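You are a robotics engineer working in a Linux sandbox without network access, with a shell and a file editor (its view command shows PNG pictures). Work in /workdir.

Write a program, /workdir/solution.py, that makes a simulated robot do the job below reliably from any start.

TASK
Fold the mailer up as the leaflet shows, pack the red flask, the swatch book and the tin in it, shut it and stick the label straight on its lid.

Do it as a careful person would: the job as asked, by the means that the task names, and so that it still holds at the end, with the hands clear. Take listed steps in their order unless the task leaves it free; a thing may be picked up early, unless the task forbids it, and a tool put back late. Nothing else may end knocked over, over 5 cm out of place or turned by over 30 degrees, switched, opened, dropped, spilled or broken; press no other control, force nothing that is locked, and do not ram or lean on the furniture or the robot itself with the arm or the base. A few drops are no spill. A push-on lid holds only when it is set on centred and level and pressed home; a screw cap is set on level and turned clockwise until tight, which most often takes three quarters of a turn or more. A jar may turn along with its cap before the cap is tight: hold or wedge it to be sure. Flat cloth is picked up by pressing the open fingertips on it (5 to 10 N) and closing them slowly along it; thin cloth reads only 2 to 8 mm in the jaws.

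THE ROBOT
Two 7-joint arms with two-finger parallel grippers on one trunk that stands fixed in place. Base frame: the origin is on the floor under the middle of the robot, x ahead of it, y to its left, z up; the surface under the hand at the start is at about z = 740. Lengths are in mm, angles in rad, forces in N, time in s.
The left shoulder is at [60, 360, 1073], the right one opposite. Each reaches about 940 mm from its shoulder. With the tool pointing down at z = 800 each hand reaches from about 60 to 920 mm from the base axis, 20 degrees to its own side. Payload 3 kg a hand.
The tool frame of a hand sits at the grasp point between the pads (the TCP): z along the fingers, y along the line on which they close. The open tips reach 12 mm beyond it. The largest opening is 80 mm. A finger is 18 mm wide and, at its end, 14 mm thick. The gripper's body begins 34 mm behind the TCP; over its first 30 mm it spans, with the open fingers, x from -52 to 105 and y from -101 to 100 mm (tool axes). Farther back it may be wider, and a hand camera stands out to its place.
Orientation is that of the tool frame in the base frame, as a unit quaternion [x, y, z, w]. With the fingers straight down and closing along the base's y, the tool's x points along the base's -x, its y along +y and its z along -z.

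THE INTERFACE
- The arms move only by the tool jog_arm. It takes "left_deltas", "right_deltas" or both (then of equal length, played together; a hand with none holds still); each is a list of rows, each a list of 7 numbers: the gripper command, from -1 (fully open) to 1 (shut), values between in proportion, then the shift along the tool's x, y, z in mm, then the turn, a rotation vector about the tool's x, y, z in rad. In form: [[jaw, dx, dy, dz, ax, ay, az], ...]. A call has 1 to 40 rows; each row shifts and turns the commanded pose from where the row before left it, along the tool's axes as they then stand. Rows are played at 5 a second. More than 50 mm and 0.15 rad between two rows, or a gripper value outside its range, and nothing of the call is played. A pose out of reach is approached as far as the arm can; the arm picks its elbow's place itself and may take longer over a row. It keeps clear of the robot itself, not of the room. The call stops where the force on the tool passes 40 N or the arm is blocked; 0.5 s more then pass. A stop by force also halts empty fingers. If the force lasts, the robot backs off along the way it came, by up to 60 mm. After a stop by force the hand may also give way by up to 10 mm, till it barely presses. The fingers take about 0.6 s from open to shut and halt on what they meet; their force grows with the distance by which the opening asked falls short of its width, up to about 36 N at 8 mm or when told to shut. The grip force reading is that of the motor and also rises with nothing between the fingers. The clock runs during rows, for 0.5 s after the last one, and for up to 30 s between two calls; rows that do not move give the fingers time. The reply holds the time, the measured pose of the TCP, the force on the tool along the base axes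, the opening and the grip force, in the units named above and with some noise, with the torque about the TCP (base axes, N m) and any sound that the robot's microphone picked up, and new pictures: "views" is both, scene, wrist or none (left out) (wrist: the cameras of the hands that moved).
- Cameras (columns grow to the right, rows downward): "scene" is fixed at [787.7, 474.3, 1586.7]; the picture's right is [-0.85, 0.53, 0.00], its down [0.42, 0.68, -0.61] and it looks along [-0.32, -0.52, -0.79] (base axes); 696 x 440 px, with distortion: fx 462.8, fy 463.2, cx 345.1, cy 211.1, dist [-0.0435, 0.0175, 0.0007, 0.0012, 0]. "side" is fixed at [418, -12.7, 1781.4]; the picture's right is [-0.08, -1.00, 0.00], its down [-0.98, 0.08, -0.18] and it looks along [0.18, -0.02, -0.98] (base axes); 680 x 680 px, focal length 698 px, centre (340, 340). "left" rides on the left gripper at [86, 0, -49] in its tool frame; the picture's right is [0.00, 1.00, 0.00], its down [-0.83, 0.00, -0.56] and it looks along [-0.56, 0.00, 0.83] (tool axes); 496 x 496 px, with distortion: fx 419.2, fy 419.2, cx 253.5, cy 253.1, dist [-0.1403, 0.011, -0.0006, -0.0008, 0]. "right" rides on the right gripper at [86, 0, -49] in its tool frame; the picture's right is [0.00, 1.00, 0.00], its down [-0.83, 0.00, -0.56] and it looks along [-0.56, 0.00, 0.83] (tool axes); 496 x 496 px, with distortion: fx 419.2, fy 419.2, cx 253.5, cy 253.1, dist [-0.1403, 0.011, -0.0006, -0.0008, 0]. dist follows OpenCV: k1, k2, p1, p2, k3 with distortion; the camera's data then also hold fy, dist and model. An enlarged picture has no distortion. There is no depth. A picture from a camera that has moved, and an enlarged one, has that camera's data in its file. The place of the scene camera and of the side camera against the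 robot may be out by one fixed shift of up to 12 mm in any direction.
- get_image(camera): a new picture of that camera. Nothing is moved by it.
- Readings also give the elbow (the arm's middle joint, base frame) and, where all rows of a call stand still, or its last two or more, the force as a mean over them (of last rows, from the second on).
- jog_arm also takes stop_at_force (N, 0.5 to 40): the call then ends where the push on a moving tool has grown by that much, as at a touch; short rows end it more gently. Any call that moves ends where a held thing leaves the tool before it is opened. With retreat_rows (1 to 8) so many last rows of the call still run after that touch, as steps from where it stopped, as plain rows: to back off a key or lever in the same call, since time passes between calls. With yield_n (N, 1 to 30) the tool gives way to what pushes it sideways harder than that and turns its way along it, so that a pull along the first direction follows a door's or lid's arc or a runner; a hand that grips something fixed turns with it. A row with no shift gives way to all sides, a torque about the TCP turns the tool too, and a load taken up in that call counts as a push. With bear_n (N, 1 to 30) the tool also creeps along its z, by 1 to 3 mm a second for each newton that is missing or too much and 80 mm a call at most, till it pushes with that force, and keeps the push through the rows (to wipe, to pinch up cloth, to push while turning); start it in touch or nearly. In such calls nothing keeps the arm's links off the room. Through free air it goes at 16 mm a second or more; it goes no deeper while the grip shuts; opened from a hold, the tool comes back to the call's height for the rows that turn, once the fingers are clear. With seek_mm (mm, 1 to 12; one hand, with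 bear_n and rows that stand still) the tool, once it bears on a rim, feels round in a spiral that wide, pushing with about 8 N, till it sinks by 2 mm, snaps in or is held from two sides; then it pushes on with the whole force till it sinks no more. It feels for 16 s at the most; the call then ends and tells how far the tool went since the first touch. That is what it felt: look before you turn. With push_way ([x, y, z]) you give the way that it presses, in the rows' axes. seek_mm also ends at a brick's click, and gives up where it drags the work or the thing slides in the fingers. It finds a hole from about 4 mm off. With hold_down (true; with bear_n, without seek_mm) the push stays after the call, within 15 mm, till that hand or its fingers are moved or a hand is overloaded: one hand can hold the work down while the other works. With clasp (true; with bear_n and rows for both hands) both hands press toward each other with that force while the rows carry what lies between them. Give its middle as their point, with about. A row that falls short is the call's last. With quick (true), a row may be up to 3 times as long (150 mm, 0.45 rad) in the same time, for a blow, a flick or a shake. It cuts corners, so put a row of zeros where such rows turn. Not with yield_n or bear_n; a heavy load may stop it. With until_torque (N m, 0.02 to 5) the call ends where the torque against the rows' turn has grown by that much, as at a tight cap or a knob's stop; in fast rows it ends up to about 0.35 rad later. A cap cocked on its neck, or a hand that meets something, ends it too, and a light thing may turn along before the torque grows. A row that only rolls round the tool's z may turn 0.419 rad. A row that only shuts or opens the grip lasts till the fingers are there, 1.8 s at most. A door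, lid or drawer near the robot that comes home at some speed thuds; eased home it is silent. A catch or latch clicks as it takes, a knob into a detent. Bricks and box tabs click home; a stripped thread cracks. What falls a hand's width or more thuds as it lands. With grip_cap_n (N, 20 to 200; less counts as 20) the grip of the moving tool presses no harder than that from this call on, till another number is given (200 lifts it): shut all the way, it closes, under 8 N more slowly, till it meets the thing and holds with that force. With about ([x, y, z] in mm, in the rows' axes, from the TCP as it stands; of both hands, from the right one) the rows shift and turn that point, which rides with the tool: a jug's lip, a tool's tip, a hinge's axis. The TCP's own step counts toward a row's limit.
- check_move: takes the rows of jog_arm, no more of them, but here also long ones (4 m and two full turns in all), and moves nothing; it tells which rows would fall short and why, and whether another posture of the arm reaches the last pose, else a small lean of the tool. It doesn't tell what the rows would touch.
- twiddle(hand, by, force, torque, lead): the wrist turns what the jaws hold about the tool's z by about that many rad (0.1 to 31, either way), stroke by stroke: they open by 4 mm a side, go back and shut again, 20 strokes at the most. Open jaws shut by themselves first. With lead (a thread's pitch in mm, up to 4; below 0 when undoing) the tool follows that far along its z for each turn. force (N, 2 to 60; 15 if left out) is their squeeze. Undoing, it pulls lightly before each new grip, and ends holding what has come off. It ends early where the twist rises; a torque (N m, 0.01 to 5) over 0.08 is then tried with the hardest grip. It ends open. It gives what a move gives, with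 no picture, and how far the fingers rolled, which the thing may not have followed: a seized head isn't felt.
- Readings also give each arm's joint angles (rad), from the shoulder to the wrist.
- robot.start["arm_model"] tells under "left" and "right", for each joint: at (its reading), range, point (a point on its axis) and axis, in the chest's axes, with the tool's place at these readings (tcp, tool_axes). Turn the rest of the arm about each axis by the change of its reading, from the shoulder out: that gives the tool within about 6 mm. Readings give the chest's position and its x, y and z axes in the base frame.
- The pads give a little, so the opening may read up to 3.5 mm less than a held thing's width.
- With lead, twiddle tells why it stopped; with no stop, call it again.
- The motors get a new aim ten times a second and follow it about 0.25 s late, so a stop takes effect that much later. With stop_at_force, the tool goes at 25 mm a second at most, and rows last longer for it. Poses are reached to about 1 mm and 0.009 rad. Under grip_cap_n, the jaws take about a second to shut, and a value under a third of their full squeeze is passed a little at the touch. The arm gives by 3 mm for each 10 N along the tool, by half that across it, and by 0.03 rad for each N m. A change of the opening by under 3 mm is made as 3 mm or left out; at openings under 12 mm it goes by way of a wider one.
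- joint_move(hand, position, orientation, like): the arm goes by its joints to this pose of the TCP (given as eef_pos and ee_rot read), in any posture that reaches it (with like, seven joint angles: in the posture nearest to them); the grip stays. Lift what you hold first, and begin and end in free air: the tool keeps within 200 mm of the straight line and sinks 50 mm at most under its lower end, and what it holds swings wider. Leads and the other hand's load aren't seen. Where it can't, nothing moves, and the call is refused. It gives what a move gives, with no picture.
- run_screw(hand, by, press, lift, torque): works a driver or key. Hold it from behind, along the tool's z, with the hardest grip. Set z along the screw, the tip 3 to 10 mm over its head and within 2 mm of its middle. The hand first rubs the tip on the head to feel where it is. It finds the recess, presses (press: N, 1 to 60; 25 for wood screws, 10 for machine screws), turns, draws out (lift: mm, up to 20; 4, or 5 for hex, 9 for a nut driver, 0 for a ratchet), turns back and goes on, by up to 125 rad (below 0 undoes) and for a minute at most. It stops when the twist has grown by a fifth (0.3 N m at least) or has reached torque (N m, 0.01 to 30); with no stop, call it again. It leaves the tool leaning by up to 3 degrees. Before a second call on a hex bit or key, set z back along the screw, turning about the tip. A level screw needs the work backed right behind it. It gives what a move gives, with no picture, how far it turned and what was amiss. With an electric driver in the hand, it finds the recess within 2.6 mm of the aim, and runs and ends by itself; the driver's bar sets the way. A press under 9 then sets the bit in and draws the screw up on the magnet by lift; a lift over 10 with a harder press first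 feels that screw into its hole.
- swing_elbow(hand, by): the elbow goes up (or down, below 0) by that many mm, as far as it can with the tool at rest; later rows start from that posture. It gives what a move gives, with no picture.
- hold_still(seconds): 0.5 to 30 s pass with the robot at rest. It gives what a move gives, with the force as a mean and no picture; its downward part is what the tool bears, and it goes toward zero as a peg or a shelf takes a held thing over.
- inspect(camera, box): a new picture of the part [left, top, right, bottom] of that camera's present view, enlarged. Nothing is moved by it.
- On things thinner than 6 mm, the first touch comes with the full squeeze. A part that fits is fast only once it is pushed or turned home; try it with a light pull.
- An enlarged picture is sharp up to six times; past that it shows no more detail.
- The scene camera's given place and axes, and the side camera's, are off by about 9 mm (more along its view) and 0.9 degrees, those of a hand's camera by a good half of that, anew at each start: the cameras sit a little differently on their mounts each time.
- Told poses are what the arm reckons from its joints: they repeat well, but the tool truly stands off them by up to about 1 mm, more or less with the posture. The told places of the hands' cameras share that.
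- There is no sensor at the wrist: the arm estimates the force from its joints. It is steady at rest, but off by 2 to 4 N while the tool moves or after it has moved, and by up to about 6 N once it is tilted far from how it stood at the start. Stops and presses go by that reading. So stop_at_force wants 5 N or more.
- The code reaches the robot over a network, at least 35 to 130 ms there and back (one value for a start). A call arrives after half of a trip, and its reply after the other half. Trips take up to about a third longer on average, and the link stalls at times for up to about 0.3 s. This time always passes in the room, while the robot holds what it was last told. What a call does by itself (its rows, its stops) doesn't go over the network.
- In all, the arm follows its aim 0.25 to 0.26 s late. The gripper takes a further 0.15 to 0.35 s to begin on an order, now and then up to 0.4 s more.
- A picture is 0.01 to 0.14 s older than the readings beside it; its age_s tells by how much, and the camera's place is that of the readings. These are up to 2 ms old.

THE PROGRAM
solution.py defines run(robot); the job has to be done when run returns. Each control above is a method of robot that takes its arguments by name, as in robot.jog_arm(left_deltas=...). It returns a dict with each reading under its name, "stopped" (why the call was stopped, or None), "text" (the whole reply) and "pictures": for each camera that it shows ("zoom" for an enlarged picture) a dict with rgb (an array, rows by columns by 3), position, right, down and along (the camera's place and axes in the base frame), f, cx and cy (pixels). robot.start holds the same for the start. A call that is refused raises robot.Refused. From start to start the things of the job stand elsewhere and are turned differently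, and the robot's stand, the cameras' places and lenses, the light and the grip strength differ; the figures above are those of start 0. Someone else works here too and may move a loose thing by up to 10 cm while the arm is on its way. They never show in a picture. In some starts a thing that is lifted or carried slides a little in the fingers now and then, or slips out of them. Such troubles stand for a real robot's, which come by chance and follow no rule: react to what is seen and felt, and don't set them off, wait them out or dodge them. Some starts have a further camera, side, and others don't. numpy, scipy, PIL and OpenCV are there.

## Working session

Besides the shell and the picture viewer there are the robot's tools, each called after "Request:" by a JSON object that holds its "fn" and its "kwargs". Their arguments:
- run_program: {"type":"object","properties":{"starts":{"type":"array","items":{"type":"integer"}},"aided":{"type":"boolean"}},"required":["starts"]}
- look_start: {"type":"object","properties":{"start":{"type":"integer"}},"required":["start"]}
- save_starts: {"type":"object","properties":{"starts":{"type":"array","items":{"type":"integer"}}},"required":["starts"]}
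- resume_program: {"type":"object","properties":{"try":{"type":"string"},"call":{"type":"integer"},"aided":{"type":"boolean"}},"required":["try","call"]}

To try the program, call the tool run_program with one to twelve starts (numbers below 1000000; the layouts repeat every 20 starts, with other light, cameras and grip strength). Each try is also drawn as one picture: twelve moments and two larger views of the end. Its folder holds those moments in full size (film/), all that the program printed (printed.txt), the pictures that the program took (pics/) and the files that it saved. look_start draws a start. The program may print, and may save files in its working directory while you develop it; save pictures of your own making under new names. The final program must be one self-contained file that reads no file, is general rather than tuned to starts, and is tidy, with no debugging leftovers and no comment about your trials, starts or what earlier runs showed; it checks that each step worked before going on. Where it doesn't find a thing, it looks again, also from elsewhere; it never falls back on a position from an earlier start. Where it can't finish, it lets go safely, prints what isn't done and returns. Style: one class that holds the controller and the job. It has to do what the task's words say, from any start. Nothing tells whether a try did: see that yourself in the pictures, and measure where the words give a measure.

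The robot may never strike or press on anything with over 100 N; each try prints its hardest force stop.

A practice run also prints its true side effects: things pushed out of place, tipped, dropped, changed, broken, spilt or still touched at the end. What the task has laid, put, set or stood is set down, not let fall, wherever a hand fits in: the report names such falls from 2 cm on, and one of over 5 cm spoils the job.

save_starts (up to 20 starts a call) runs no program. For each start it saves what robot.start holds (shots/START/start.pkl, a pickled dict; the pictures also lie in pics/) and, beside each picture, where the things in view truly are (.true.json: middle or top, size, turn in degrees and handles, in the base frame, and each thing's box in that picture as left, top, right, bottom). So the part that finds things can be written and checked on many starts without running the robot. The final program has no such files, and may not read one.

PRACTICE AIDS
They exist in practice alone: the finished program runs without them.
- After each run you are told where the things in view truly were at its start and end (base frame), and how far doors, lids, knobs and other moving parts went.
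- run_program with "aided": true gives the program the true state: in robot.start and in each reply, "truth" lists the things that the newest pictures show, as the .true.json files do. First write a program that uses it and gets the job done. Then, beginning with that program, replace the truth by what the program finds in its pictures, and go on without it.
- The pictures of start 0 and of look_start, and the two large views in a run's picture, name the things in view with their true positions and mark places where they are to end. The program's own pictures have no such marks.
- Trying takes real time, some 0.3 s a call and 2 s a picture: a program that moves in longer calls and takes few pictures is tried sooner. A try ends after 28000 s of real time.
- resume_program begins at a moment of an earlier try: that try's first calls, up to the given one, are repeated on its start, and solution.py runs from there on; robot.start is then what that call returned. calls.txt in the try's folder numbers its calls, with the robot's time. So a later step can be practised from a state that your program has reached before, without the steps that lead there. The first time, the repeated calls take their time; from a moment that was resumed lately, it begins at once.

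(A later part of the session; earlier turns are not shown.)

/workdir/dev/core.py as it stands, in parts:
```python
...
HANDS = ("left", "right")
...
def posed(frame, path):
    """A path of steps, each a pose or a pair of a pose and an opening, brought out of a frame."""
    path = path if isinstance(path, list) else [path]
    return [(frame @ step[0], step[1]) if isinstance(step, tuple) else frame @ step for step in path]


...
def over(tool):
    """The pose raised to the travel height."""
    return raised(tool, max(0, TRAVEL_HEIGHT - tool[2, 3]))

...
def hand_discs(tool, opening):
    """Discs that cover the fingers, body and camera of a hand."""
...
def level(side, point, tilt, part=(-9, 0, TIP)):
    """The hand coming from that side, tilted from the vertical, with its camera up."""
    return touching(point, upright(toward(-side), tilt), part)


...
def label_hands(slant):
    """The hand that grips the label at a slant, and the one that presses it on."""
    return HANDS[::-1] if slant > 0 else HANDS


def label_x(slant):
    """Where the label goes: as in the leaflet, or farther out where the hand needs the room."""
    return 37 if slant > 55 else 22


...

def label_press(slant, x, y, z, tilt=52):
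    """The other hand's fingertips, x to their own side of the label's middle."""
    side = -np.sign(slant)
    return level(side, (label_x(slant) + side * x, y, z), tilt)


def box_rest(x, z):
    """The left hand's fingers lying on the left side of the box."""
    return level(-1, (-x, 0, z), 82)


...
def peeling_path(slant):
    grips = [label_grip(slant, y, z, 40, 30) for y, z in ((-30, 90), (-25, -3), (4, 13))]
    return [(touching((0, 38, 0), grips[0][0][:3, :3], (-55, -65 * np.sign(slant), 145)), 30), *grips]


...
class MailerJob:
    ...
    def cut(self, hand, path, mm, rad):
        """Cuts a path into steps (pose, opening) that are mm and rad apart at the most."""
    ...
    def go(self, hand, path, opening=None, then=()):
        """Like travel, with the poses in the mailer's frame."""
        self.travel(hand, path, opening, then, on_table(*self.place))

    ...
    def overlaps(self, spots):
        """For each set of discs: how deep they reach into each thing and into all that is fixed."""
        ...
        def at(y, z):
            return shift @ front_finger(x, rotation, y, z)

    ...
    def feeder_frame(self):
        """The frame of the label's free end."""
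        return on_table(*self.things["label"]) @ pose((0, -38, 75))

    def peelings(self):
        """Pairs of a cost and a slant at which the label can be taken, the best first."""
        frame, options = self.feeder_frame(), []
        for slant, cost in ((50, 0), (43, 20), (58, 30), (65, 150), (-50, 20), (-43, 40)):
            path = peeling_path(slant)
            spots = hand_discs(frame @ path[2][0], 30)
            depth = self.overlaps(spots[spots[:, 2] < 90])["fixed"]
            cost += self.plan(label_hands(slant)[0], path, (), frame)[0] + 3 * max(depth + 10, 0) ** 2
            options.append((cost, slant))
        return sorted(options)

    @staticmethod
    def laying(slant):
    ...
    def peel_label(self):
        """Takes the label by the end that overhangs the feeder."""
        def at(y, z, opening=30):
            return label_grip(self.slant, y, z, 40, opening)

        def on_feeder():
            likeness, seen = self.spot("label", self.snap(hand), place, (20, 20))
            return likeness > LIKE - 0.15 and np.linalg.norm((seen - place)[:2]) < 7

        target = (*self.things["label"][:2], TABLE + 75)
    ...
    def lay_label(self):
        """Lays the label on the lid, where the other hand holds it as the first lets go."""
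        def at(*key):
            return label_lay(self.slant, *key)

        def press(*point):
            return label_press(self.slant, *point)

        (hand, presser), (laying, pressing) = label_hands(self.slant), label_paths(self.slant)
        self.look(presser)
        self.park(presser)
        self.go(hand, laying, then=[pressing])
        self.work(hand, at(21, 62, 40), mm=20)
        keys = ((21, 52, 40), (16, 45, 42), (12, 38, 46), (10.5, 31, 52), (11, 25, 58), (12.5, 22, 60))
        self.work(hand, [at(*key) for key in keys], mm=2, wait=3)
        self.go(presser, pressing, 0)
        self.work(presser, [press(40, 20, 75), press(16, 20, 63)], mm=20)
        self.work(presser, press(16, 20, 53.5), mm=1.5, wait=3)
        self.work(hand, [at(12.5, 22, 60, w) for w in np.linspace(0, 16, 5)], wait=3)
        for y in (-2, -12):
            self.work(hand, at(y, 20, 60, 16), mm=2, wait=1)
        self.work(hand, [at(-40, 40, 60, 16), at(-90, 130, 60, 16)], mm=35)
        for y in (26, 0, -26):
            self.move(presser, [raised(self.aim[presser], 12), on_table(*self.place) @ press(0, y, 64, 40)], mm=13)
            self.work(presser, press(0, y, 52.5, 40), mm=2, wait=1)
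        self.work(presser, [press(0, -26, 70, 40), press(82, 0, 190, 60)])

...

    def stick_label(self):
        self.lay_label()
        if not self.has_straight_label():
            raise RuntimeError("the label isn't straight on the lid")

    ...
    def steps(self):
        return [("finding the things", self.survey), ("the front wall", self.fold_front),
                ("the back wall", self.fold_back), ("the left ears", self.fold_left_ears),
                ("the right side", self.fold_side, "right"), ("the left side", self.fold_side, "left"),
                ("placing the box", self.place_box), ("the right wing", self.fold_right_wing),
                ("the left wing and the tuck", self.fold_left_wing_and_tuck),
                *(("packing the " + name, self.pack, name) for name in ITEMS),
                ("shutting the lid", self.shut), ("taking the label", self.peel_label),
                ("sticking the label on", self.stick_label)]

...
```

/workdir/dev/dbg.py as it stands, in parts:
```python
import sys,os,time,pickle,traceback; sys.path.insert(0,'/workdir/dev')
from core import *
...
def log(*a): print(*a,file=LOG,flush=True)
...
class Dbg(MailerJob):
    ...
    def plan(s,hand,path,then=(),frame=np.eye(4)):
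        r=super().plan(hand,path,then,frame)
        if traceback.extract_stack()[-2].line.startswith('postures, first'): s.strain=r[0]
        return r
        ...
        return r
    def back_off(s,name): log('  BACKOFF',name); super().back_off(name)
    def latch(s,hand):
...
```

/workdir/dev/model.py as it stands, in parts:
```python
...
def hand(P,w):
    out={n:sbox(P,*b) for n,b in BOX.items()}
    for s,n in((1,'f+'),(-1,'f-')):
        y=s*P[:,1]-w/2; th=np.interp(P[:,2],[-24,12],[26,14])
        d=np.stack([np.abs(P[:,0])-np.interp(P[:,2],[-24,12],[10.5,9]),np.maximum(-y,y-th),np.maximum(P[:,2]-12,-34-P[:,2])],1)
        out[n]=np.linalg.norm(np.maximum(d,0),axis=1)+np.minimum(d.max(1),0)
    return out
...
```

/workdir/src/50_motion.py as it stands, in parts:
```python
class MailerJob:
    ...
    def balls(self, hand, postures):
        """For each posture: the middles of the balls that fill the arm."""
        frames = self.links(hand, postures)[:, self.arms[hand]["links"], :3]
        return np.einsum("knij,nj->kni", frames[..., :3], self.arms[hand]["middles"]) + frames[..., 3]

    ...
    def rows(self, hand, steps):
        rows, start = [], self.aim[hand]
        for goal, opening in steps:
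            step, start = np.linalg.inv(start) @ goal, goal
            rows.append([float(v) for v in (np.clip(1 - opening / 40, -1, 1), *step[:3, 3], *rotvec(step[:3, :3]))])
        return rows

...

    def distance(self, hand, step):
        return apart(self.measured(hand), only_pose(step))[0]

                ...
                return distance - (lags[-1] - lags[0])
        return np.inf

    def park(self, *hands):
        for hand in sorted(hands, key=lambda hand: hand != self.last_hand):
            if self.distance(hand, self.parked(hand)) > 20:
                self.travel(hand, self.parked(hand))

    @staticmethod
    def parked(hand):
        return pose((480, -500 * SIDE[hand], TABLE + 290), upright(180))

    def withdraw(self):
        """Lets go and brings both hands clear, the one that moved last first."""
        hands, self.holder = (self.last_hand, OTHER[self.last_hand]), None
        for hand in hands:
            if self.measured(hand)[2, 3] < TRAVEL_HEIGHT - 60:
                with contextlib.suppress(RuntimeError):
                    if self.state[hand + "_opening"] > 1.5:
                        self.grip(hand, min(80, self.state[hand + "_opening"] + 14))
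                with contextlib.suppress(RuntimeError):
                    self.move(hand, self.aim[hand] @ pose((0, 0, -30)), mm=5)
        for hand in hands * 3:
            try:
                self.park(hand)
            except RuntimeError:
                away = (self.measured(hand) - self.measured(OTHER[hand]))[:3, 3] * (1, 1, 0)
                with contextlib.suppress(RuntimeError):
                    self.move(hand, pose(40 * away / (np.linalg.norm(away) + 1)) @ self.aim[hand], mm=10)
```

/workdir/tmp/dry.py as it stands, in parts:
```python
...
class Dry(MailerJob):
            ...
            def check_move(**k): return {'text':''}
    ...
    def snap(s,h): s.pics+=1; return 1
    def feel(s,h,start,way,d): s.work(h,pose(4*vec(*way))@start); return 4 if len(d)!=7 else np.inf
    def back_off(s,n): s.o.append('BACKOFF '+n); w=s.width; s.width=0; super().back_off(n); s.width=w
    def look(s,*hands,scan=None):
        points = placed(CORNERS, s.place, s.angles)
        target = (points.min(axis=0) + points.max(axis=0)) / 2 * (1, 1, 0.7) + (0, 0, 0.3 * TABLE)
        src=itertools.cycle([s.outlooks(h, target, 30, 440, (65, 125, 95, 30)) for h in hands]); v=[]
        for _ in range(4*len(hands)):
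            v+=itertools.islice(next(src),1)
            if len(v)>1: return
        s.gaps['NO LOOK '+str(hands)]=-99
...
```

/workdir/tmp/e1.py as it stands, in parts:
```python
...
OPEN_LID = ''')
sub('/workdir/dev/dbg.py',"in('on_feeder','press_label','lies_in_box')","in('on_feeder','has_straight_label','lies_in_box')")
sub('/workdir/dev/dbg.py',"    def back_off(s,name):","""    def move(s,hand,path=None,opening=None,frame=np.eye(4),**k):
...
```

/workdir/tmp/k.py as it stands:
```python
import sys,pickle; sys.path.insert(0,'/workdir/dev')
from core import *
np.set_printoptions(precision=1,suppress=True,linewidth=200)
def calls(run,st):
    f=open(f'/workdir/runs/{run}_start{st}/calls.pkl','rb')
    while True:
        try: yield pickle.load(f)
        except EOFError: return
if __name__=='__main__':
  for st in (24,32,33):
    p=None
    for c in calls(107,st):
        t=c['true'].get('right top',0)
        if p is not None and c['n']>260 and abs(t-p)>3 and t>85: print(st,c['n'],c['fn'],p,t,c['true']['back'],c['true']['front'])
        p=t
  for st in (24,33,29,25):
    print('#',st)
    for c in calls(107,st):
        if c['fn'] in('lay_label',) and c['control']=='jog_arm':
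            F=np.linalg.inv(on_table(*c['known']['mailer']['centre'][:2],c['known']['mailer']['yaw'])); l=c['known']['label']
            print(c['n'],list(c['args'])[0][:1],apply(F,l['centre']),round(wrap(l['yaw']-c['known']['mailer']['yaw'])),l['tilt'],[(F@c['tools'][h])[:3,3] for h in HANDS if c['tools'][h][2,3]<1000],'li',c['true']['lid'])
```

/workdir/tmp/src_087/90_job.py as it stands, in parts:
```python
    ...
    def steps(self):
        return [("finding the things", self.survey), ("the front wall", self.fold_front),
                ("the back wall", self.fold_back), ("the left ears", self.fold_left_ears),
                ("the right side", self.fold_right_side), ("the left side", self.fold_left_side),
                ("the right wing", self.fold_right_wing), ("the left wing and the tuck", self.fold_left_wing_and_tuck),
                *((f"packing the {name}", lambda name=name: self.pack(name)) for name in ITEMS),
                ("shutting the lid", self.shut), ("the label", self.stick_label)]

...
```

View /workdir/tmp/a.png

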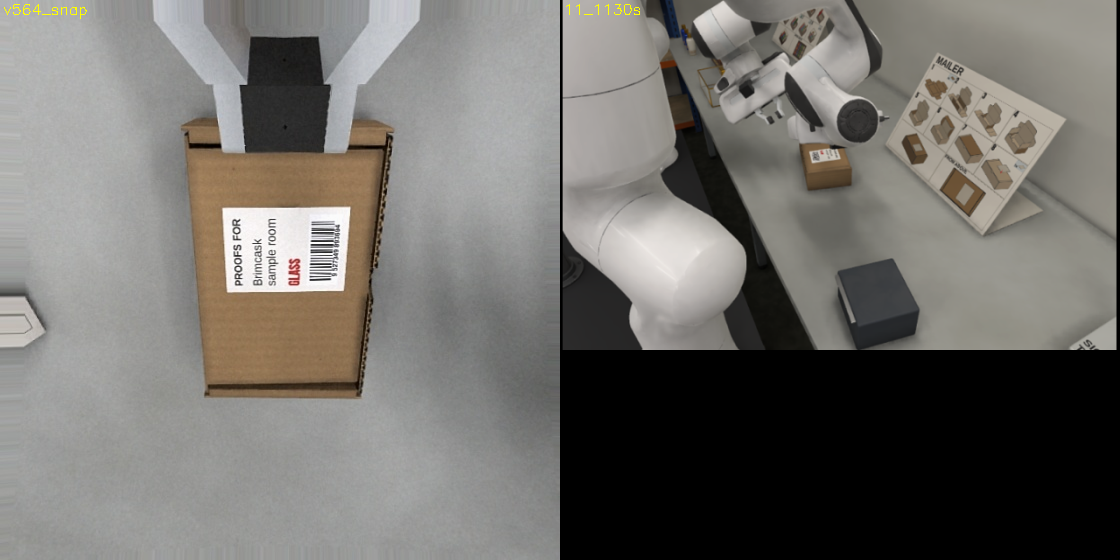

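```bash
cd /workdir; cat > tmp/k6.py <<'EOF'
import sys; sys.path.insert(0,'/workdir/tmp')
from dry import *
from k import calls
import re,glob
np.set_printoptions(precision=0,suppress=True,linewidth=220)
Z=np.arange(740,1500,60); ok=np.full(len(Z),999.)
for d in sorted(glob.glob(f'/workdir/runs/10[0-7]_start*')):
    run,st=d.split('/')[-1].split('_start')
    try: txt=open(d+'/log.txt').read(); list(zip(range(1),calls(run,st)))
    except Exception: continue
    bad={int(m):h for m,h in re.findall(r'~\[(\d+)\] (\w+) hand.*meet the robot',txt)}
    j=Dry(int(st)%20 if int(st)%20!=14 else 1); last=None
    for c in calls(run,st):
        if c['control'] not in('jog_arm','joint_move'): continue
        for h in HANDS:
            a=j.arms[h]; m=a['links']>2; B=j.balls(h,c['joints'][h][None])[0][m]; g=np.hypot(B[:,0],B[:,1])-a['radii'][m]
            if bad.get(c['n'])==h:
                if last!=c['n']-1: i=g.argmin(); print(run,st,c['n'],c['fn'],h,'gap',g[i].round(),B[i],'link',a['links'][m][i],'tool',c['tools'][h][:3,3])
                last=c['n']
            elif not any(abs(c['n']-b)<4 for b in bad):
                np.minimum.at(ok,((B[:,2]-740)//60).astype(int).clip(0,len(Z)-1),g)
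print(np.array([Z,ok]))
EOF
python tmp/k6.py
```

```text
101 8 136 park right gap 310.0 [ 301. -161.  937.] link 6 tool [ 377. -156.  881.]
101 8 143 withdraw right gap 311.0 [ 301. -162.  937.] link 6 tool [ 377. -156.  881.]
101 8 149 park right gap 310.0 [ 301. -161.  937.] link 6 tool [ 377. -156.  881.]
101 8 161 park right gap 311.0 [ 301. -162.  937.] link 6 tool [ 377. -156.  881.]
101 8 188 withdraw right gap 311.0 [ 301. -162.  937.] link 6 tool [ 377. -156.  881.]
101 8 224 withdraw right gap 311.0 [ 301. -162.  937.] link 6 tool [ 377. -156.  881.]
107 25 455 pick_up left gap 311.0 [254. 229. 913.] link 6 tool [277. 300. 853.]
107 25 457 pick_up left gap 311.0 [254. 229. 913.] link 6 tool [276. 299. 853.]
107 28 132 rise right gap 310.0 [ 300. -162.  935.] link 6 tool [ 376. -157.  878.]
[[ 740.  800.  860.  920.  980. 1040. 1100. 1160. 1220. 1280. 1340. 1400. 1460.]
 [ 166.   92.   75.   38.   11.  -47.  -52.  -52.  -52.  -26.   24.   80.  242.]]
```

```bash
cd /workdir; cat > tmp/e3.py <<'EOF'
import sys; sys.path.insert(0,'/workdir/dev'); from ed import *
cut('45','def label_press(','def box_rest','''def label_press(slant, x, y, z, tilt=None):
    """The other hand's fingertips, x to their own side of the label's middle, and clear of the first hand."""
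    side = -np.sign(slant)
    return level(side, (label_x(slant) + side * x, y, z), tilt or (52 if slant > 40 else 60))


''')
cut('85','    def peelings(self):','    @staticmethod\n    def laying','''    def peelings(self):
        """Pairs of a cost and a slant at which the label can be taken, the best first."""
        frame, options = self.feeder_frame(), []
        for slant, cost in ((50, 0), (58, 30), (35, 50), (65, 150), (-50, 20), (-35, 30), (-58, 50)):
            hand, path = label_hands(slant)[0], posed(frame, peeling_path(slant))
            spots = hand_discs(path[2][0], 30)
            cost += self.plan(hand, path)[0] + 3 * max(self.overlaps(spots[spots[:, 2] < 90])["fixed"] + 10, 0) ** 2
            if np.isfinite(cost) and self.is_in_reach(hand, over(path[0][0])):
                options.append((cost, slant))
        return sorted(options)

''')
sub('50','''    def distance(self, hand, step):''','''    def is_in_reach(self, hand, tool):
        reply = self.robot.check_move(**{hand + "_deltas": self.rows(hand, [(tool, self.jaws[hand])])})
        return "no clear posture" not in reply["text"]

    def distance(self, hand, step):''')
sub('/workdir/tmp/dry.py','def feel(s,h,start,way,d):','def feel(s,h,start,way,d,give=0):')
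sub('/workdir/dev/dbg.py',"    def back_off(s,name):","""    def is_in_reach(s,*a):
        r=super().is_in_reach(*a); s.n+=1
        if not r: log('  not in reach',a[0])
        return r
    def peelings(s):
        r=super().peelings(); log('  peelings',[(int(c),k) for c,k in r]); return r
    def back_off(s,name):""")
EOF
python tmp/e3.py; grep -c . runs/108_start23/calls.txt; head -8 runs/108_start23/calls.txt; (python tmp/dry.py 0 1 2 3 4 5 6 7 8 9 > tmp/d1.txt 2>&1 & python tmp/dry.py 10 11 12 13 15 16 17 18 19 > tmp/d2.txt 2>&1; wait); cat tmp/d1.txt tmp/d2.txt | cut -c1-420
```

```text
27
1 1.3 s jog_arm
2 2.6 s joint_move
3 5.3 s joint_move
4 5.5 s check_move
5 5.6 s check_move
6 7.4 s joint_move
7 7.5 s check_move
8 10.0 s joint_move
0 2:[560. -28. -48.] 3:[560. -28. -97.] 3{'rise REACH left': -99} 4:[512. -28. -97.] 4{'rise REACH right': -99} 5:[512. -28. -97.] 6:[ 536.   20. -111.]  12{'rise': 9}  14{"NO LOOK ('right',)": -99} slant -35 | T 1014 pics 66 calls 378 cpu 24
1 2:[428. -52. -15.] 3:[488. -40. -83.] aside tin 4:[ 548.  176. -104.] 5:[548.  56. -97.] 6:[428. -40. -76.] slant -35 | T 1063 pics 69 calls 396 cpu 24
2 aside red flask aside swatch book aside tin 2:[440. -40. -26.] 3:[536. -16. -83.] 3{'rise REACH left': -99} 4:[536.  -4. -90.] 5:[536.  -4. -90.] 6:[464. -28. -90.]  14{'strain lay_label': -80} slant 58 | T 1103 pics 71 calls 420 cpu 24
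3 aside red flask 2:[416.  -4. -59.] 2{'rise REACH left': -99} 3:[488. -28. -83.] aside tin 4:[608.  80. -97.] 5:[572.  32. -97.] 6:[524. -28. -97.]  12{'rise': 20} slant -58 | T 1081 pics 70 calls 411 cpu 24
4 aside swatch book 2:[452. -64. -37.] BACKOFF tin aside tin 3:[512. -28. -83.] 4:[548.  20. -90.] 4{'rise REACH right': -99} 5:[584.  20. -97.] 6:[524.  20. -90.] slant 58 | T 1110 pics 73 calls 423 cpu 26
5 2:[404. -64. -26.] 3:[464. -28. -83.] aside red flask 4:[ 536.   92. -104.] aside red flask 5:[536.  68. -90.] 6:[452. 104. -97.] aside tin  11{'strain pick_up': -190}  14{"NO LOOK ('right',)": -99, 'strain lay_label': -131} slant -50 | T 1105 pics 70 calls 422 cpu 24
6 2:[392.   8. -48.] 3:[536. -16. -83.] 3{'rise REACH left': -99} 4:[536.  44. -90.] 4{'rise REACH right': -99} 5:[572.  32. -90.] 6:[476.  80. -97.] aside red flask  14{'strain lay_label': -148} slant -35 | T 1053 pics 69 calls 397 cpu 22
7 aside red flask 2:[440. -16. -15.] 3:[536. -16. -90.] 3{'rise REACH left': -99} aside swatch book 4:[500. 104. -83.] 4{'rise REACH right': -99} 5:[536.  32. -90.] 6:[476. 104. -90.]  14{'strain lay_label': -102} slant -50 | T 1089 pics 70 calls 411 cpu 24
8 aside tin 2:[ 392. -100.  -15.] 3:[452. -52. -83.] 4:[476.   8. -83.] 4{'rise REACH right': -99} 5:[ 536. -136.  -69.] 6:[ 428. -124.  -83.] aside red flask slant -35 | T 1086 pics 70 calls 411 cpu 24
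9 aside red flask 2:[476.  68. -48.] 2{'rise REACH left': -99} 3:[572.  44. -83.] 4:[572. 104. -90.] 5:[560.  32. -90.] 6:[488.  32. -90.]  7{'strain hold_tuck': -84, 'strain bend_wing': -85} slant 58 | T 1054 pics 69 calls 396 cpu 22
10 aside tin aside red flask aside swatch book 2:[ 572. -124.  -26.] 3:[560. -76. -83.] 4:[608.  68. -83.] 5:[584.  32. -83.] 6:[548.  68. -90.]  12{'rise': 17} slant 58 | T 1112 pics 71 calls 423 cpu 31
11 aside swatch book 2:[536. -76. -48.] 3:[536. -76. -83.] 4:[524.  68. -69.] 4{'rise REACH right': -99} 5:[524.  -4. -97.] 6:[560.   8. -97.]  12{'rise': 13} slant -50 | T 1058 pics 69 calls 398 cpu 22
12 2:[440.  56. -26.] 3:[512.  80. -90.] aside swatch book 4:[524. 140. -90.] 5:[524.  68. -90.] 6:[452.  56. -90.] aside tin  13{'strain peel_label': -85} slant 65 | T 1085 pics 70 calls 409 cpu 25
13 aside red flask 2:[ 584.   92. -154.] 3:[584.  92. -97.] 3{'rise REACH left': -99} 4:[584.  92. -97.] 5:[572.  44. -97.] 6:[572.  44. -97.]  12{'rise': 10}  14{"NO LOOK ('right',)": -99} slant -50 | T 1017 pics 65 calls 380 cpu 19
15 aside red flask 2:[380. -52. -15.] 3:[476.  -4. -83.] aside red flask 4:[ 500.  200. -104.] 5:[500.  56. -90.] 6:[ 452.   80. -104.]  7{'strain hold_tuck': -163, 'strain bend_wing': -164} aside swatch book  14{'strain lay_label': -115} slant -35 | T 1108 pics 71 calls 422 cpu 29
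16 aside red flask 2:[452.  20. -15.] 3:[524.  56. -90.] 4:[ 536.  164. -104.] 5:[512.  80. -97.] 6:[476. 152. -83.]  14{"NO LOOK ('right',)": -99, 'strain lay_label': -160} slant -50 | T 1053 pics 67 calls 393 cpu 19
17 aside red flask 2:[380. -16. -15.] 2{'rise REACH left': -99} 3:[536.   8. -90.] aside tin 4:[464. 200. -90.] 4{'strain raise_side': -86} 5:[560.  -4. -90.] 6:[476. 128. -90.] aside swatch book  14{"NO LOOK ('right',)": -99, 'strain lay_label': -101} slant -50 | T 1104 pics 69 calls 419 cpu 34
18 2:[ 488.   -4. -143.] aside red flask 3:[536.   8. -97.] 3{'rise REACH left': -99} aside swatch book 4:[ 620.   92. -104.] 5:[584.  44. -97.] 6:[524.  32. -97.]  12{'rise': 19} slant -50 | T 1081 pics 70 calls 410 cpu 18
19 2:[488. -40. -26.] 3:[512. -28. -83.] 4:[572.  92. -90.] 5:[572.  80. -90.] 6:[560.  68. -90.]  12{'rise': 15}  14{"NO LOOK ('right',)": -99} slant -50 | T 1033 pics 67 calls 383 cpu 16
```

```bash
cd /workdir; cat > tmp/e4.py <<'EOF'
import sys; sys.path.insert(0,'/workdir/dev'); from ed import *
sub('85','''        self.look(presser)
        self.park(presser)
        self.go(hand, laying''','''        self.park(hand)
        self.look(presser)
        self.park(presser)
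        self.go(hand, laying''')
sub('85','''    def stick_label(self):
        self.lay_label()''','''    def stick_label(self):
        self.peel_label()
        self.lay_label()''')
sub('90','''("shutting the lid", self.shut), ("taking the label", self.peel_label),
                ("sticking the label on", self.stick_label)]''','''("shutting the lid", self.shut), ("the label", self.stick_label)]''')
sub('85','"""Takes the label by the end that overhangs the feeder."""','"""Takes the label by the end that overhangs the feeder, unless it was taken before."""')
EOF
python tmp/e4.py; python tmp/dry.py 0 16 | cut -c1-400; dev/bundle
```

```text
0 2:[560. -28. -48.] 3:[560. -28. -97.] 3{'rise REACH left': -99} 4:[512. -28. -97.] 4{'rise REACH right': -99} 5:[512. -28. -97.] 6:[ 536.   20. -111.]  12{'rise': 9} slant -35 | T 1028 pics 68 calls 382 cpu 38
16 aside red flask 2:[452.  20. -15.] 3:[524.  56. -90.] 4:[ 536.  164. -104.] 5:[512.  80. -97.] 6:[476. 152. -83.]  13{'strain lay_label': -163} slant -50 | T 1067 pics 69 calls 397 cpu 36
```

Request:
{"fn": "run_program", "kwargs": {"starts": [40,41,42,43,44,47,50,52,55,56,57,59], "aided": true}}

```text
start 40: the program ran to its end; ended at 155 s after 87 calls; force stops 2, the hardest at 40 N; side effects: none; picture: runs/109_start40/film.png
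truly, at the start (base frame, mm): mailer middle [556.0, -63.0, 742.0], turned -123.0 degrees; red flask middle [471.0, 275.0, 749.0], turned 169.0 degrees; mailer inside top [560.0, -66.0, 743.0], turned -123.0 degrees; swatch book middle [657.0, 255.0, 748.0], turned 120.0 degrees; tin middle [552.0, 272.0, 749.0], turned 171.0 degrees; label middle [671.0, -326.0, 815.0], turned -122.0 degrees; mailer right outer wall middle [491.0, -165.0, 742.0], turned to 0.0 degrees (shut 90.0, open 0.0); mailer right back ear middle [564.0, -205.0, 742.0], turned to -0.0 degrees (shut 90.0, open 0.0); mailer right wall top middle [474.0, -191.0, 742.0], turned to -0.0 degrees (shut 90.0, open 0.0); mailer right inner wall middle [458.0, -217.0, 742.0], turned to 0.0 degrees (shut 90.0, open 0.0); mailer right front ear middle [425.0, -115.0, 742.0], turned to -0.0 degrees (shut 90.0, open 0.0); mailer back wall middle [627.0, -109.0, 742.0], turned to -0.1 degrees (shut 90.0, open 0.0); mailer right lid wing middle [642.0, -240.0, 742.0], turned to 0.0 degrees (shut 90.0, open 0.0); mailer front wall middle [486.0, -18.0, 742.0], turned to -0.0 degrees (shut 90.0, open 0.0); mailer lid middle [696.0, -154.0, 742.0], turned to 0.0 degrees (shut 90.0, open 0.0); mailer left front ear middle [549.0, 78.0, 742.0], turned to -0.0 degrees (shut 90.0, open 0.0)
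truly, at the end (base frame, mm): mailer middle [571.0, -70.0, 742.0], turned -123.0 degrees; red flask middle [471.0, 275.0, 749.0], turned 169.0 degrees; mailer inside top [574.0, -72.0, 743.0], turned -123.0 degrees; swatch book middle [657.0, 255.0, 748.0], turned 120.0 degrees; tin middle [552.0, 272.0, 749.0], turned 171.0 degrees; label middle [671.0, -326.0, 815.0], turned -122.0 degrees; case cover middle [513.0, 650.0, 788.0], turned -90.0 degrees; short divider middle [640.0, 650.0, 768.0], turned -90.0 degrees; short divider middle [670.0, 650.0, 768.0], turned -90.0 degrees; short divider middle [700.0, 650.0, 768.0], turned -90.0 degrees; label feeder middle [709.0, -350.0, 777.0], turned -122.0 degrees; white lead middle [535.0, -745.0, 743.0]; long divider middle [730.0, 650.0, 768.0], turned -90.0 degrees; mailer right inner wall middle [472.0, -223.0, 742.0], turned to -0.0 degrees (shut 90.0, open 0.0); white plug middle [664.0, -720.0, 747.0], turned -90.0 degrees; long divider middle [760.0, 650.0, 768.0], turned -90.0 degrees
truly, parts that move: mailer right outer wall turns from 90 (shut) to 0 (open) degrees: 0 at the start, 0 to 1.1 on the way, 0.1 at the end; mailer right back ear turns from 90 (shut) to 0 (open) degrees: -0 at the start, -0 to 0.1 on the way, 0.1 at the end; mailer right wall top turns from 90 (shut) to 0 (open) degrees: -0 at the start, -0 to -0 on the way, -0 at the end; mailer right inner wall turns from 90 (shut) to 0 (open) degrees: 0 at the start, 0 to 0 on the way, -0 at the end; mailer right front ear turns from 90 (shut) to 0 (open) degrees: -0 at the start, -0 to -0 on the way, -0 at the end; mailer back wall turns from 90 (shut) to 0 (open) degrees: -0.1 at the start, -0.1 to 4.7 on the way, 0 at the end; mailer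 right lid wing turns from 90 (shut) to 0 (open) degrees: 0 at the start, 0 to 0 on the way, 0 at the end; mailer front wall turns from 90 (shut) to 0 (open) degrees: -0 at the start, -0 to 40.6 on the way, 18.2 at the end
Not done: the front wall, the back wall, the left ears, the right side, the left side, placing the box, the right wing, the left wing and the tuck, packing the red flask, packing the swatch book, packing the tin, shutting the lid, the label

start 41: the program ran to its end; ended at 1290 s after 662 calls; force stops 1, the hardest at 40 N; side effects: proof label is still touched; picture: runs/109_start41/film.png
truly, at the start (base frame, mm): mailer middle [401.0, -75.0, 742.0], turned -49.0 degrees; red flask middle [381.0, 247.0, 749.0], turned -84.0 degrees; mailer inside top [404.0, -73.0, 743.0], turned -49.0 degrees; swatch book middle [419.0, 427.0, 748.0], turned -93.0 degrees; tin middle [575.0, 234.0, 749.0], turned 34.0 degrees; label middle [436.0, -345.0, 815.0], turned -89.0 degrees; label feeder middle [481.0, -345.0, 777.0], turned -89.0 degrees; mailer right inner wall middle [522.0, -212.0, 742.0], turned to 0.0 degrees (shut 90.0, open 0.0); mailer right wall top middle [502.0, -189.0, 742.0], turned to -0.0 degrees (shut 90.0, open 0.0); mailer right outer wall middle [481.0, -166.0, 742.0], turned to 0.0 degrees (shut 90.0, open 0.0); mailer right back ear middle [539.0, -107.0, 742.0], turned to -0.0 degrees (shut 90.0, open 0.0); mailer right front ear middle [415.0, -216.0, 742.0], turned to -0.0 degrees (shut 90.0, open 0.0); mailer left lid wing middle [460.0, 112.0, 741.0], turned to 0.0 degrees (shut 90.0, open 0.0); mailer tuck flap middle [586.0, 87.0, 741.0], turned to 0.0 degrees (shut 90.0, open 0.0);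 mailer right lid wing middle [595.0, -41.0, 741.0], turned to 0.0 degrees (shut 90.0, open 0.0); mailer lid middle [527.0, 35.0, 741.0], turned to 0.0 degrees (shut 90.0, open 0.0)
truly, at the end (base frame, mm): mailer middle [413.0, -34.0, 741.0], turned -78.0 degrees; red flask middle [402.0, 11.0, 752.0], turned -78.0 degrees; mailer inside top [417.0, -33.0, 743.0], turned -78.0 degrees; swatch book middle [425.0, -82.0, 751.0], turned -78.0 degrees; tin middle [402.0, -41.0, 752.0], turned -41.0 degrees; label middle [503.0, 500.0, 997.0], turned 180.0 degrees; label feeder middle [481.0, -345.0, 777.0], turned -90.0 degrees; white plug middle [514.0, -670.0, 747.0], turned -90.0 degrees; white lead middle [385.0, -695.0, 743.0]; white plug middle [514.0, -720.0, 747.0], turned -90.0 degrees; mailer right wall top middle [432.0, -122.0, 797.0], turned to 87.6 degrees (shut 90.0, open 0.0)
truly, parts that move: mailer right inner wall turns from 90 (shut) to 0 (open) degrees: 0 at the start, 0 to 121.7 on the way, 91.6 at the end; mailer right wall top turns from 90 (shut) to 0 (open) degrees: -0 at the start, -0 to 89.7 on the way, 87.6 at the end; mailer right outer wall turns from 90 (shut) to 0 (open) degrees: 0 at the start, 0 to 90.5 on the way, 89.5 at the end; mailer right back ear turns from 90 (shut) to 0 (open) degrees: -0 at the start, -25.9 to 137.9 on the way, 89.5 at the end; mailer right front ear turns from 90 (shut) to 0 (open) degrees: -0 at the start, -2.3 to 134.1 on the way, 89.5 at the end; mailer left lid wing turns from 90 (shut) to 0 (open) degrees: 0 at the start, 0 to 159 on the way, 94.1 at the end; mailer tuck flap turns from 90 (shut) to 0 (open) degrees: 0 at the start, -1.3 to 120.5 on the way, 88 at the end; mailer right lid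 wing turns from 90 (shut) to 0 (open) degrees: 0 at the start, 0 to 159.3 on the way, 95.4 at the end
Not done: the label

start 42: the program ran to its end; ended at 1205 s after 606 calls; force stops 0; side effects: none; picture: runs/109_start42/film.png
truly, at the start (base frame, mm): mailer middle [415.0, -63.0, 742.0], turned -100.0 degrees; red flask middle [492.0, 134.0, 752.0], turned 63.0 degrees; mailer inside top [419.0, -63.0, 743.0], turned -100.0 degrees; swatch book middle [478.0, 263.0, 748.0], turned -120.0 degrees; tin middle [306.0, 137.0, 749.0], turned 10.0 degrees; label middle [554.0, -430.0, 815.0], turned -94.0 degrees; label feeder middle [599.0, -433.0, 777.0], turned -94.0 degrees; mailer right lid wing middle [563.0, -191.0, 741.0], turned to 0.0 degrees (shut 90.0, open 0.0); mailer right back ear middle [477.0, -190.0, 741.0], turned to 0.0 degrees (shut 90.0, open 0.0); mailer right inner wall middle [384.0, -242.0, 742.0], turned to -0.0 degrees (shut 90.0, open 0.0); mailer right wall top middle [389.0, -213.0, 742.0], turned to -0.0 degrees (shut 90.0, open 0.0); mailer tuck flap middle [656.0, -104.0, 741.0], turned to -0.0 degrees (shut 90.0, open 0.0); mailer lid middle [579.0, -91.0, 741.0], turned to -0.0 degrees (shut 90.0, open 0.0); mailer right outer wall middle [395.0, -182.0, 742.0], turned to -0.0 degrees (shut 90.0, open 0.0); mailer back wall middle [498.0, -77.0, 741.0], turned to 0.0 degrees (shut 90.0, open 0.0); mailer left inner wall middle [445.0, 117.0, 742.0], turned to -0.0 degrees (shut 90.0, open 0.0)
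truly, at the end (base frame, mm): mailer middle [475.0, -15.0, 741.0], turned -93.0 degrees; red flask middle [481.0, 33.0, 752.0], turned 79.0 degrees; mailer inside top [479.0, -15.0, 743.0], turned -93.0 degrees; swatch book middle [473.0, -64.0, 751.0], turned -93.0 degrees; tin middle [464.0, -19.0, 752.0], turned -64.0 degrees; label middle [467.0, -49.0, 796.0], turned -93.0 degrees; mailer left wall top middle [480.0, 75.0, 796.0], turned to 90.7 degrees (shut 90.0, open 0.0); mailer lid middle [476.0, -15.0, 794.0], turned to 91.5 degrees (shut 90.0, open 0.0); mailer left lid wing middle [480.0, 65.0, 774.0], turned to 94.7 degrees (shut 90.0, open 0.0); mailer left inner wall middle [480.0, 71.0, 769.0], turned to 88.5 degrees (shut 90.0, open 0.0); mailer front wall middle [418.0, -12.0, 769.0], turned to 89.3 degrees (shut 90.0, open 0.0); mailer left outer wall middle [481.0, 78.0, 769.0], turned to 89.5 degrees (shut 90.0, open 0.0); mailer tuck flap middle [421.0, -12.0, 768.0], turned to 88.0 degrees (shut 90.0, open 0.0); mailer left front ear middle [448.0, 77.0, 768.0], turned to 89.5 degrees (shut 90.0, open 0.0); mailer left back ear middle [512.0, 73.0, 767.0], turned to 89.5 degrees (shut 90.0, open 0.0); mailer right wall top middle [470.0, -105.0, 797.0], turned to 87.2 degrees (shut 90.0, open 0.0)
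truly, parts that move: mailer right lid wing turns from 90 (shut) to 0 (open) degrees: 0 at the start, 0 to 159.7 on the way, 95 at the end; mailer right back ear turns from 90 (shut) to 0 (open) degrees: 0 at the start, -26.1 to 138 on the way, 89.5 at the end; mailer right inner wall turns from 90 (shut) to 0 (open) degrees: -0 at the start, -0 to 121.9 on the way, 92 at the end; mailer right wall top turns from 90 (shut) to 0 (open) degrees: -0 at the start, -0 to 90 on the way, 87.2 at the end; mailer tuck flap turns from 90 (shut) to 0 (open) degrees: -0 at the start, -1.1 to 119.7 on the way, 88 at the end; mailer lid turns from 90 (shut) to 0 (open) degrees: -0 at the start, -36.3 to 91.5 on the way, 91.5 at the end; mailer right outer wall turns from 90 (shut) to 0 (open) degrees: -0 at the start, -0 to 90.5 on the way, 89.5 at the end; mailer back wall turns from 90 (shut) to 0 (open) degrees: 0 at the start, 0 to 145.6 on the way, 90.9 at the end
The mailer is folded, packed, shut and labelled.

start 43: the program ran to its end; ended at 1274 s after 632 calls; force stops 1, the hardest at 40 N; side effects: none; picture: runs/109_start43/film.png
truly, at the start (base frame, mm): mailer middle [446.0, -42.0, 742.0], turned -106.0 degrees; red flask middle [393.0, 159.0, 749.0], turned 132.0 degrees; mailer inside top [450.0, -43.0, 743.0], turned -106.0 degrees; swatch book middle [437.0, 349.0, 748.0], turned 164.0 degrees; tin middle [550.0, 257.0, 749.0], turned -60.0 degrees; label middle [455.0, -382.0, 815.0], turned -53.0 degrees; mailer right back ear middle [494.0, -175.0, 742.0], turned to -0.0 degrees (shut 90.0, open 0.0); mailer right lid wing middle [579.0, -186.0, 742.0], turned to 0.0 degrees (shut 90.0, open 0.0); mailer back wall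 middle [527.0, -65.0, 742.0], turned to -0.1 degrees (shut 90.0, open 0.0); mailer lid middle [606.0, -87.0, 742.0], turned to 0.0 degrees (shut 90.0, open 0.0); mailer right outer wall middle [413.0, -158.0, 742.0], turned to 0.0 degrees (shut 90.0, open 0.0); label feeder middle [491.0, -355.0, 777.0], turned -53.0 degrees; mailer right wall top middle [404.0, -188.0, 742.0], turned to -0.0 degrees (shut 90.0, open 0.0); mailer left inner wall middle [496.0, 133.0, 742.0], turned to 0.0 degrees (shut 90.0, open 0.0); mailer right inner wall middle [396.0, -217.0, 742.0], turned to 0.0 degrees (shut 90.0, open 0.0); mailer tuck flap middle [682.0, -109.0, 741.0], turned to -0.0 degrees (shut 90.0, open 0.0)
truly, at the end (base frame, mm): mailer middle [501.0, -47.0, 741.0], turned -92.0 degrees; red flask middle [504.0, -1.0, 752.0], turned 82.0 degrees; swatch book middle [500.0, -97.0, 751.0], turned -91.0 degrees; tin middle [490.0, -52.0, 752.0], turned -61.0 degrees; label middle [495.0, -82.0, 796.0], turned -93.0 degrees; mailer left wall top middle [504.0, 43.0, 797.0], turned to 89.6 degrees (shut 90.0, open 0.0); mailer lid middle [502.0, -47.0, 794.0], turned to 91.5 degrees (shut 90.0, open 0.0); mailer left lid wing middle [504.0, 33.0, 774.0], turned to 95.4 degrees (shut 90.0, open 0.0); mailer front wall middle [444.0, -46.0, 769.0], turned to 89.3 degrees (shut 90.0, open 0.0); mailer left inner wall middle [503.0, 39.0, 770.0], turned to 89.6 degrees (shut 90.0, open 0.0); mailer left outer wall middle [504.0, 46.0, 769.0], turned to 89.5 degrees (shut 90.0, open 0.0); mailer tuck flap middle [447.0, -46.0, 768.0], turned to 88.0 degrees (shut 90.0, open 0.0); mailer left front ear middle [472.0, 44.0, 768.0], turned to 89.5 degrees (shut 90.0, open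 0.0); mailer left back ear middle [535.0, 42.0, 767.0], turned to 89.5 degrees (shut 90.0, open 0.0); mailer right wall top middle [499.0, -137.0, 797.0], turned to 87.4 degrees (shut 90.0, open 0.0); mailer back wall middle [557.0, -49.0, 769.0], turned to 90.9 degrees (shut 90.0, open 0.0)
truly, parts that move: mailer right back ear turns from 90 (shut) to 0 (open) degrees: -0 at the start, -17.6 to 139.5 on the way, 89.5 at the end; mailer right lid wing turns from 90 (shut) to 0 (open) degrees: 0 at the start, 0 to 158.6 on the way, 95.3 at the end; mailer back wall turns from 90 (shut) to 0 (open) degrees: -0.1 at the start, -0.1 to 142.6 on the way, 90.9 at the end; mailer lid turns from 90 (shut) to 0 (open) degrees: 0 at the start, -31.3 to 91.5 on the way, 91.5 at the end; mailer right outer wall turns from 90 (shut) to 0 (open) degrees: 0 at the start, 0 to 90.5 on the way, 89.5 at the end; mailer right wall top turns from 90 (shut) to 0 (open) degrees: -0 at the start, -0 to 89.5 on the way, 87.4 at the end; mailer left inner wall turns from 90 (shut) to 0 (open) degrees: 0 at the start, 0 to 109 on the way, 89.6 at the end; mailer right inner wall turns from 90 (shut) to 0 (open) degrees: 0 at the start, 0 to 121.4 on the way, 91.8 at the end
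The mailer is folded, packed, shut and labelled.

start 44: the program ran to its end; ended at 1326 s after 726 calls; force stops 0; side effects: none; picture: runs/109_start44/film.png
truly, at the start (base frame, mm): mailer middle [432.0, -154.0, 742.0], turned -79.0 degrees; red flask middle [437.0, 213.0, 749.0], turned -77.0 degrees; mailer inside top [436.0, -153.0, 743.0], turned -79.0 degrees; swatch book middle [513.0, 75.0, 748.0], turned 156.0 degrees; tin middle [394.0, 128.0, 749.0], turned 77.0 degrees; label middle [508.0, -448.0, 815.0], turned -61.0 degrees; label feeder middle [548.0, -426.0, 777.0], turned -61.0 degrees; mailer right wall top middle [461.0, -303.0, 742.0], turned to -0.0 degrees (shut 90.0, open 0.0); mailer right back ear middle [535.0, -250.0, 742.0], turned to -0.0 degrees (shut 90.0, open 0.0); mailer right outer wall middle [455.0, -272.0, 742.0], turned to 0.0 degrees (shut 90.0, open 0.0); mailer right inner wall middle [467.0, -332.0, 742.0], turned to 0.0 degrees (shut 90.0, open 0.0); mailer right lid wing middle [616.0, -221.0, 742.0], turned to 0.0 degrees (shut 90.0, open 0.0); mailer right front ear middle [373.0, -282.0, 742.0], turned to -0.0 degrees (shut 90.0, open 0.0); mailer back wall middle [514.0, -137.0, 742.0], turned to -0.1 degrees (shut 90.0, open 0.0); mailer lid middle [595.0, -121.0, 742.0], turned to 0.0 degrees (shut 90.0, open 0.0); mailer front wall middle [350.0, -170.0, 742.0], turned to -0.0 degrees (shut 90.0, open 0.0)
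truly, at the end (base frame, mm): mailer middle [447.0, 7.0, 741.0], turned -114.0 degrees; red flask middle [471.0, 47.0, 752.0], turned 59.0 degrees; mailer inside top [451.0, 5.0, 743.0], turned -114.0 degrees; swatch book middle [428.0, -38.0, 751.0], turned 67.0 degrees; tin middle [435.0, 7.0, 752.0], turned 113.0 degrees; label middle [508.0, -448.0, 815.0], turned -61.0 degrees; case cover middle [413.0, 600.0, 788.0], turned -90.0 degrees; label feeder middle [548.0, -426.0, 777.0], turned -61.0 degrees
truly, parts that move: mailer right wall top turns from 90 (shut) to 0 (open) degrees: -0 at the start, -0 to 89.5 on the way, 87 at the end; mailer right back ear turns from 90 (shut) to 0 (open) degrees: -0 at the start, -21.8 to 136.8 on the way, 89.5 at the end; mailer right outer wall turns from 90 (shut) to 0 (open) degrees: 0 at the start, 0 to 90.5 on the way, 89.5 at the end; mailer right inner wall turns from 90 (shut) to 0 (open) degrees: 0 at the start, 0 to 121.2 on the way, 92.3 at the end; mailer right lid wing turns from 90 (shut) to 0 (open) degrees: 0 at the start, 0 to 158.9 on the way, 95 at the end; mailer right front ear turns from 90 (shut) to 0 (open) degrees: -0 at the start, -6.6 to 134.1 on the way, 89.5 at the end; mailer back wall turns from 90 (shut) to 0 (open) degrees: -0.1 at the start, -0.1 to 144.1 on the way, 90.9 at the end; mailer lid turns from 90 (shut) to 0 (open) degrees: 0 at the start, -32.8 to 91.5 on the way, 91.5 at the end
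Not done: shutting the lid, the label

start 47: the program ran to its end; ended at 1173 s after 598 calls; force stops 0; side effects: none; picture: runs/109_start47/film.png
truly, at the start (base frame, mm): mailer middle [386.0, 8.0, 742.0], turned 150.0 degrees; red flask middle [307.0, 224.0, 749.0], turned -104.0 degrees; mailer inside top [384.0, 5.0, 743.0], turned 150.0 degrees; swatch book middle [574.0, 287.0, 748.0], turned -22.0 degrees; tin middle [411.0, 366.0, 749.0], turned -27.0 degrees; label middle [461.0, -338.0, 815.0], turned -77.0 degrees; mailer left inner wall middle [544.0, -83.0, 742.0], turned to 0.0 degrees (shut 90.0, open 0.0); label feeder middle [505.0, -328.0, 777.0], turned -77.0 degrees; mailer left wall top middle [518.0, -67.0, 742.0], turned to -0.0 degrees (shut 90.0, open 0.0); mailer left back ear middle [445.0, -121.0, 742.0], turned to -0.0 degrees (shut 90.0, open 0.0); mailer left outer wall middle [491.0, -52.0, 742.0], turned to -0.0 degrees (shut 90.0, open 0.0); mailer left lid wing middle [391.0, -188.0, 742.0], turned to -0.0 degrees (shut 90.0, open 0.0); mailer left front ear middle [527.0, 23.0, 742.0], turned to -0.0 degrees (shut 90.0, open 0.0); mailer leaflet middle [808.0, 24.0, 873.0], turned -88.0 degrees; mailer back wall middle [344.0, -65.0, 742.0], turned to -0.1 degrees (shut 90.0, open 0.0); mailer lid middle [303.0, -136.0, 742.0], turned to 0.0 degrees (shut 90.0, open 0.0)
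truly, at the end (base frame, mm): mailer middle [489.0, -38.0, 741.0], turned -85.0 degrees; red flask middle [483.0, 10.0, 752.0], turned -85.0 degrees; mailer inside top [493.0, -38.0, 743.0], turned -85.0 degrees; swatch book middle [494.0, -86.0, 751.0], turned -84.0 degrees; tin middle [477.0, -44.0, 752.0], turned -51.0 degrees; label middle [485.0, -59.0, 796.0], turned -85.0 degrees; mailer left wall top middle [481.0, 52.0, 797.0], turned to 89.4 degrees (shut 90.0, open 0.0); mailer lid middle [490.0, -38.0, 794.0], turned to 91.5 degrees (shut 90.0, open 0.0); mailer left lid wing middle [482.0, 42.0, 774.0], turned to 95.1 degrees (shut 90.0, open 0.0); mailer left inner wall middle [481.0, 48.0, 770.0], turned to 89.9 degrees (shut 90.0, open 0.0); mailer left outer wall middle [480.0, 55.0, 769.0], turned to 89.5 degrees (shut 90.0, open 0.0); mailer front wall middle [432.0, -43.0, 769.0], turned to 89.3 degrees (shut 90.0, open 0.0); mailer tuck flap middle [435.0, -43.0, 768.0], turned to 88.0 degrees (shut 90.0, open 0.0); mailer left front ear middle [449.0, 49.0, 768.0], turned to 89.5 degrees (shut 90.0, open 0.0); mailer left back ear middle [512.0, 55.0, 767.0], turned to 89.5 degrees (shut 90.0, open 0.0); mailer back wall middle [545.0, -33.0, 769.0], turned to 90.9 degrees (shut 90.0, open 0.0)
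truly, parts that move: mailer left inner wall turns from 90 (shut) to 0 (open) degrees: 0 at the start, 0 to 110.1 on the way, 89.9 at the end; mailer left wall top turns from 90 (shut) to 0 (open) degrees: -0 at the start, -0 to 99.4 on the way, 89.4 at the end; mailer left back ear turns from 90 (shut) to 0 (open) degrees: -0 at the start, -24.9 to 137.2 on the way, 89.5 at the end; mailer left outer wall turns from 90 (shut) to 0 (open) degrees: -0 at the start, -0 to 90.5 on the way, 89.5 at the end; mailer left lid wing turns from 90 (shut) to 0 (open) degrees: -0 at the start, -0 to 158.8 on the way, 95.1 at the end; mailer left front ear turns from 90 (shut) to 0 (open) degrees: -0 at the start, -8.1 to 135.5 on the way, 89.5 at the end; mailer back wall turns from 90 (shut) to 0 (open) degrees: -0.1 at the start, -0.1 to 145.2 on the way, 90.9 at the end; mailer lid turns from 90 (shut) to 0 (open) degrees: 0 at the start, -35.5 to 91.5 on the way, 91.5 at the end
The mailer is folded, packed, shut and labelled.

start 50: the program ran to its end; ended at 1281 s after 628 calls; force stops 0; side effects: none; picture: runs/109_start50/film.png
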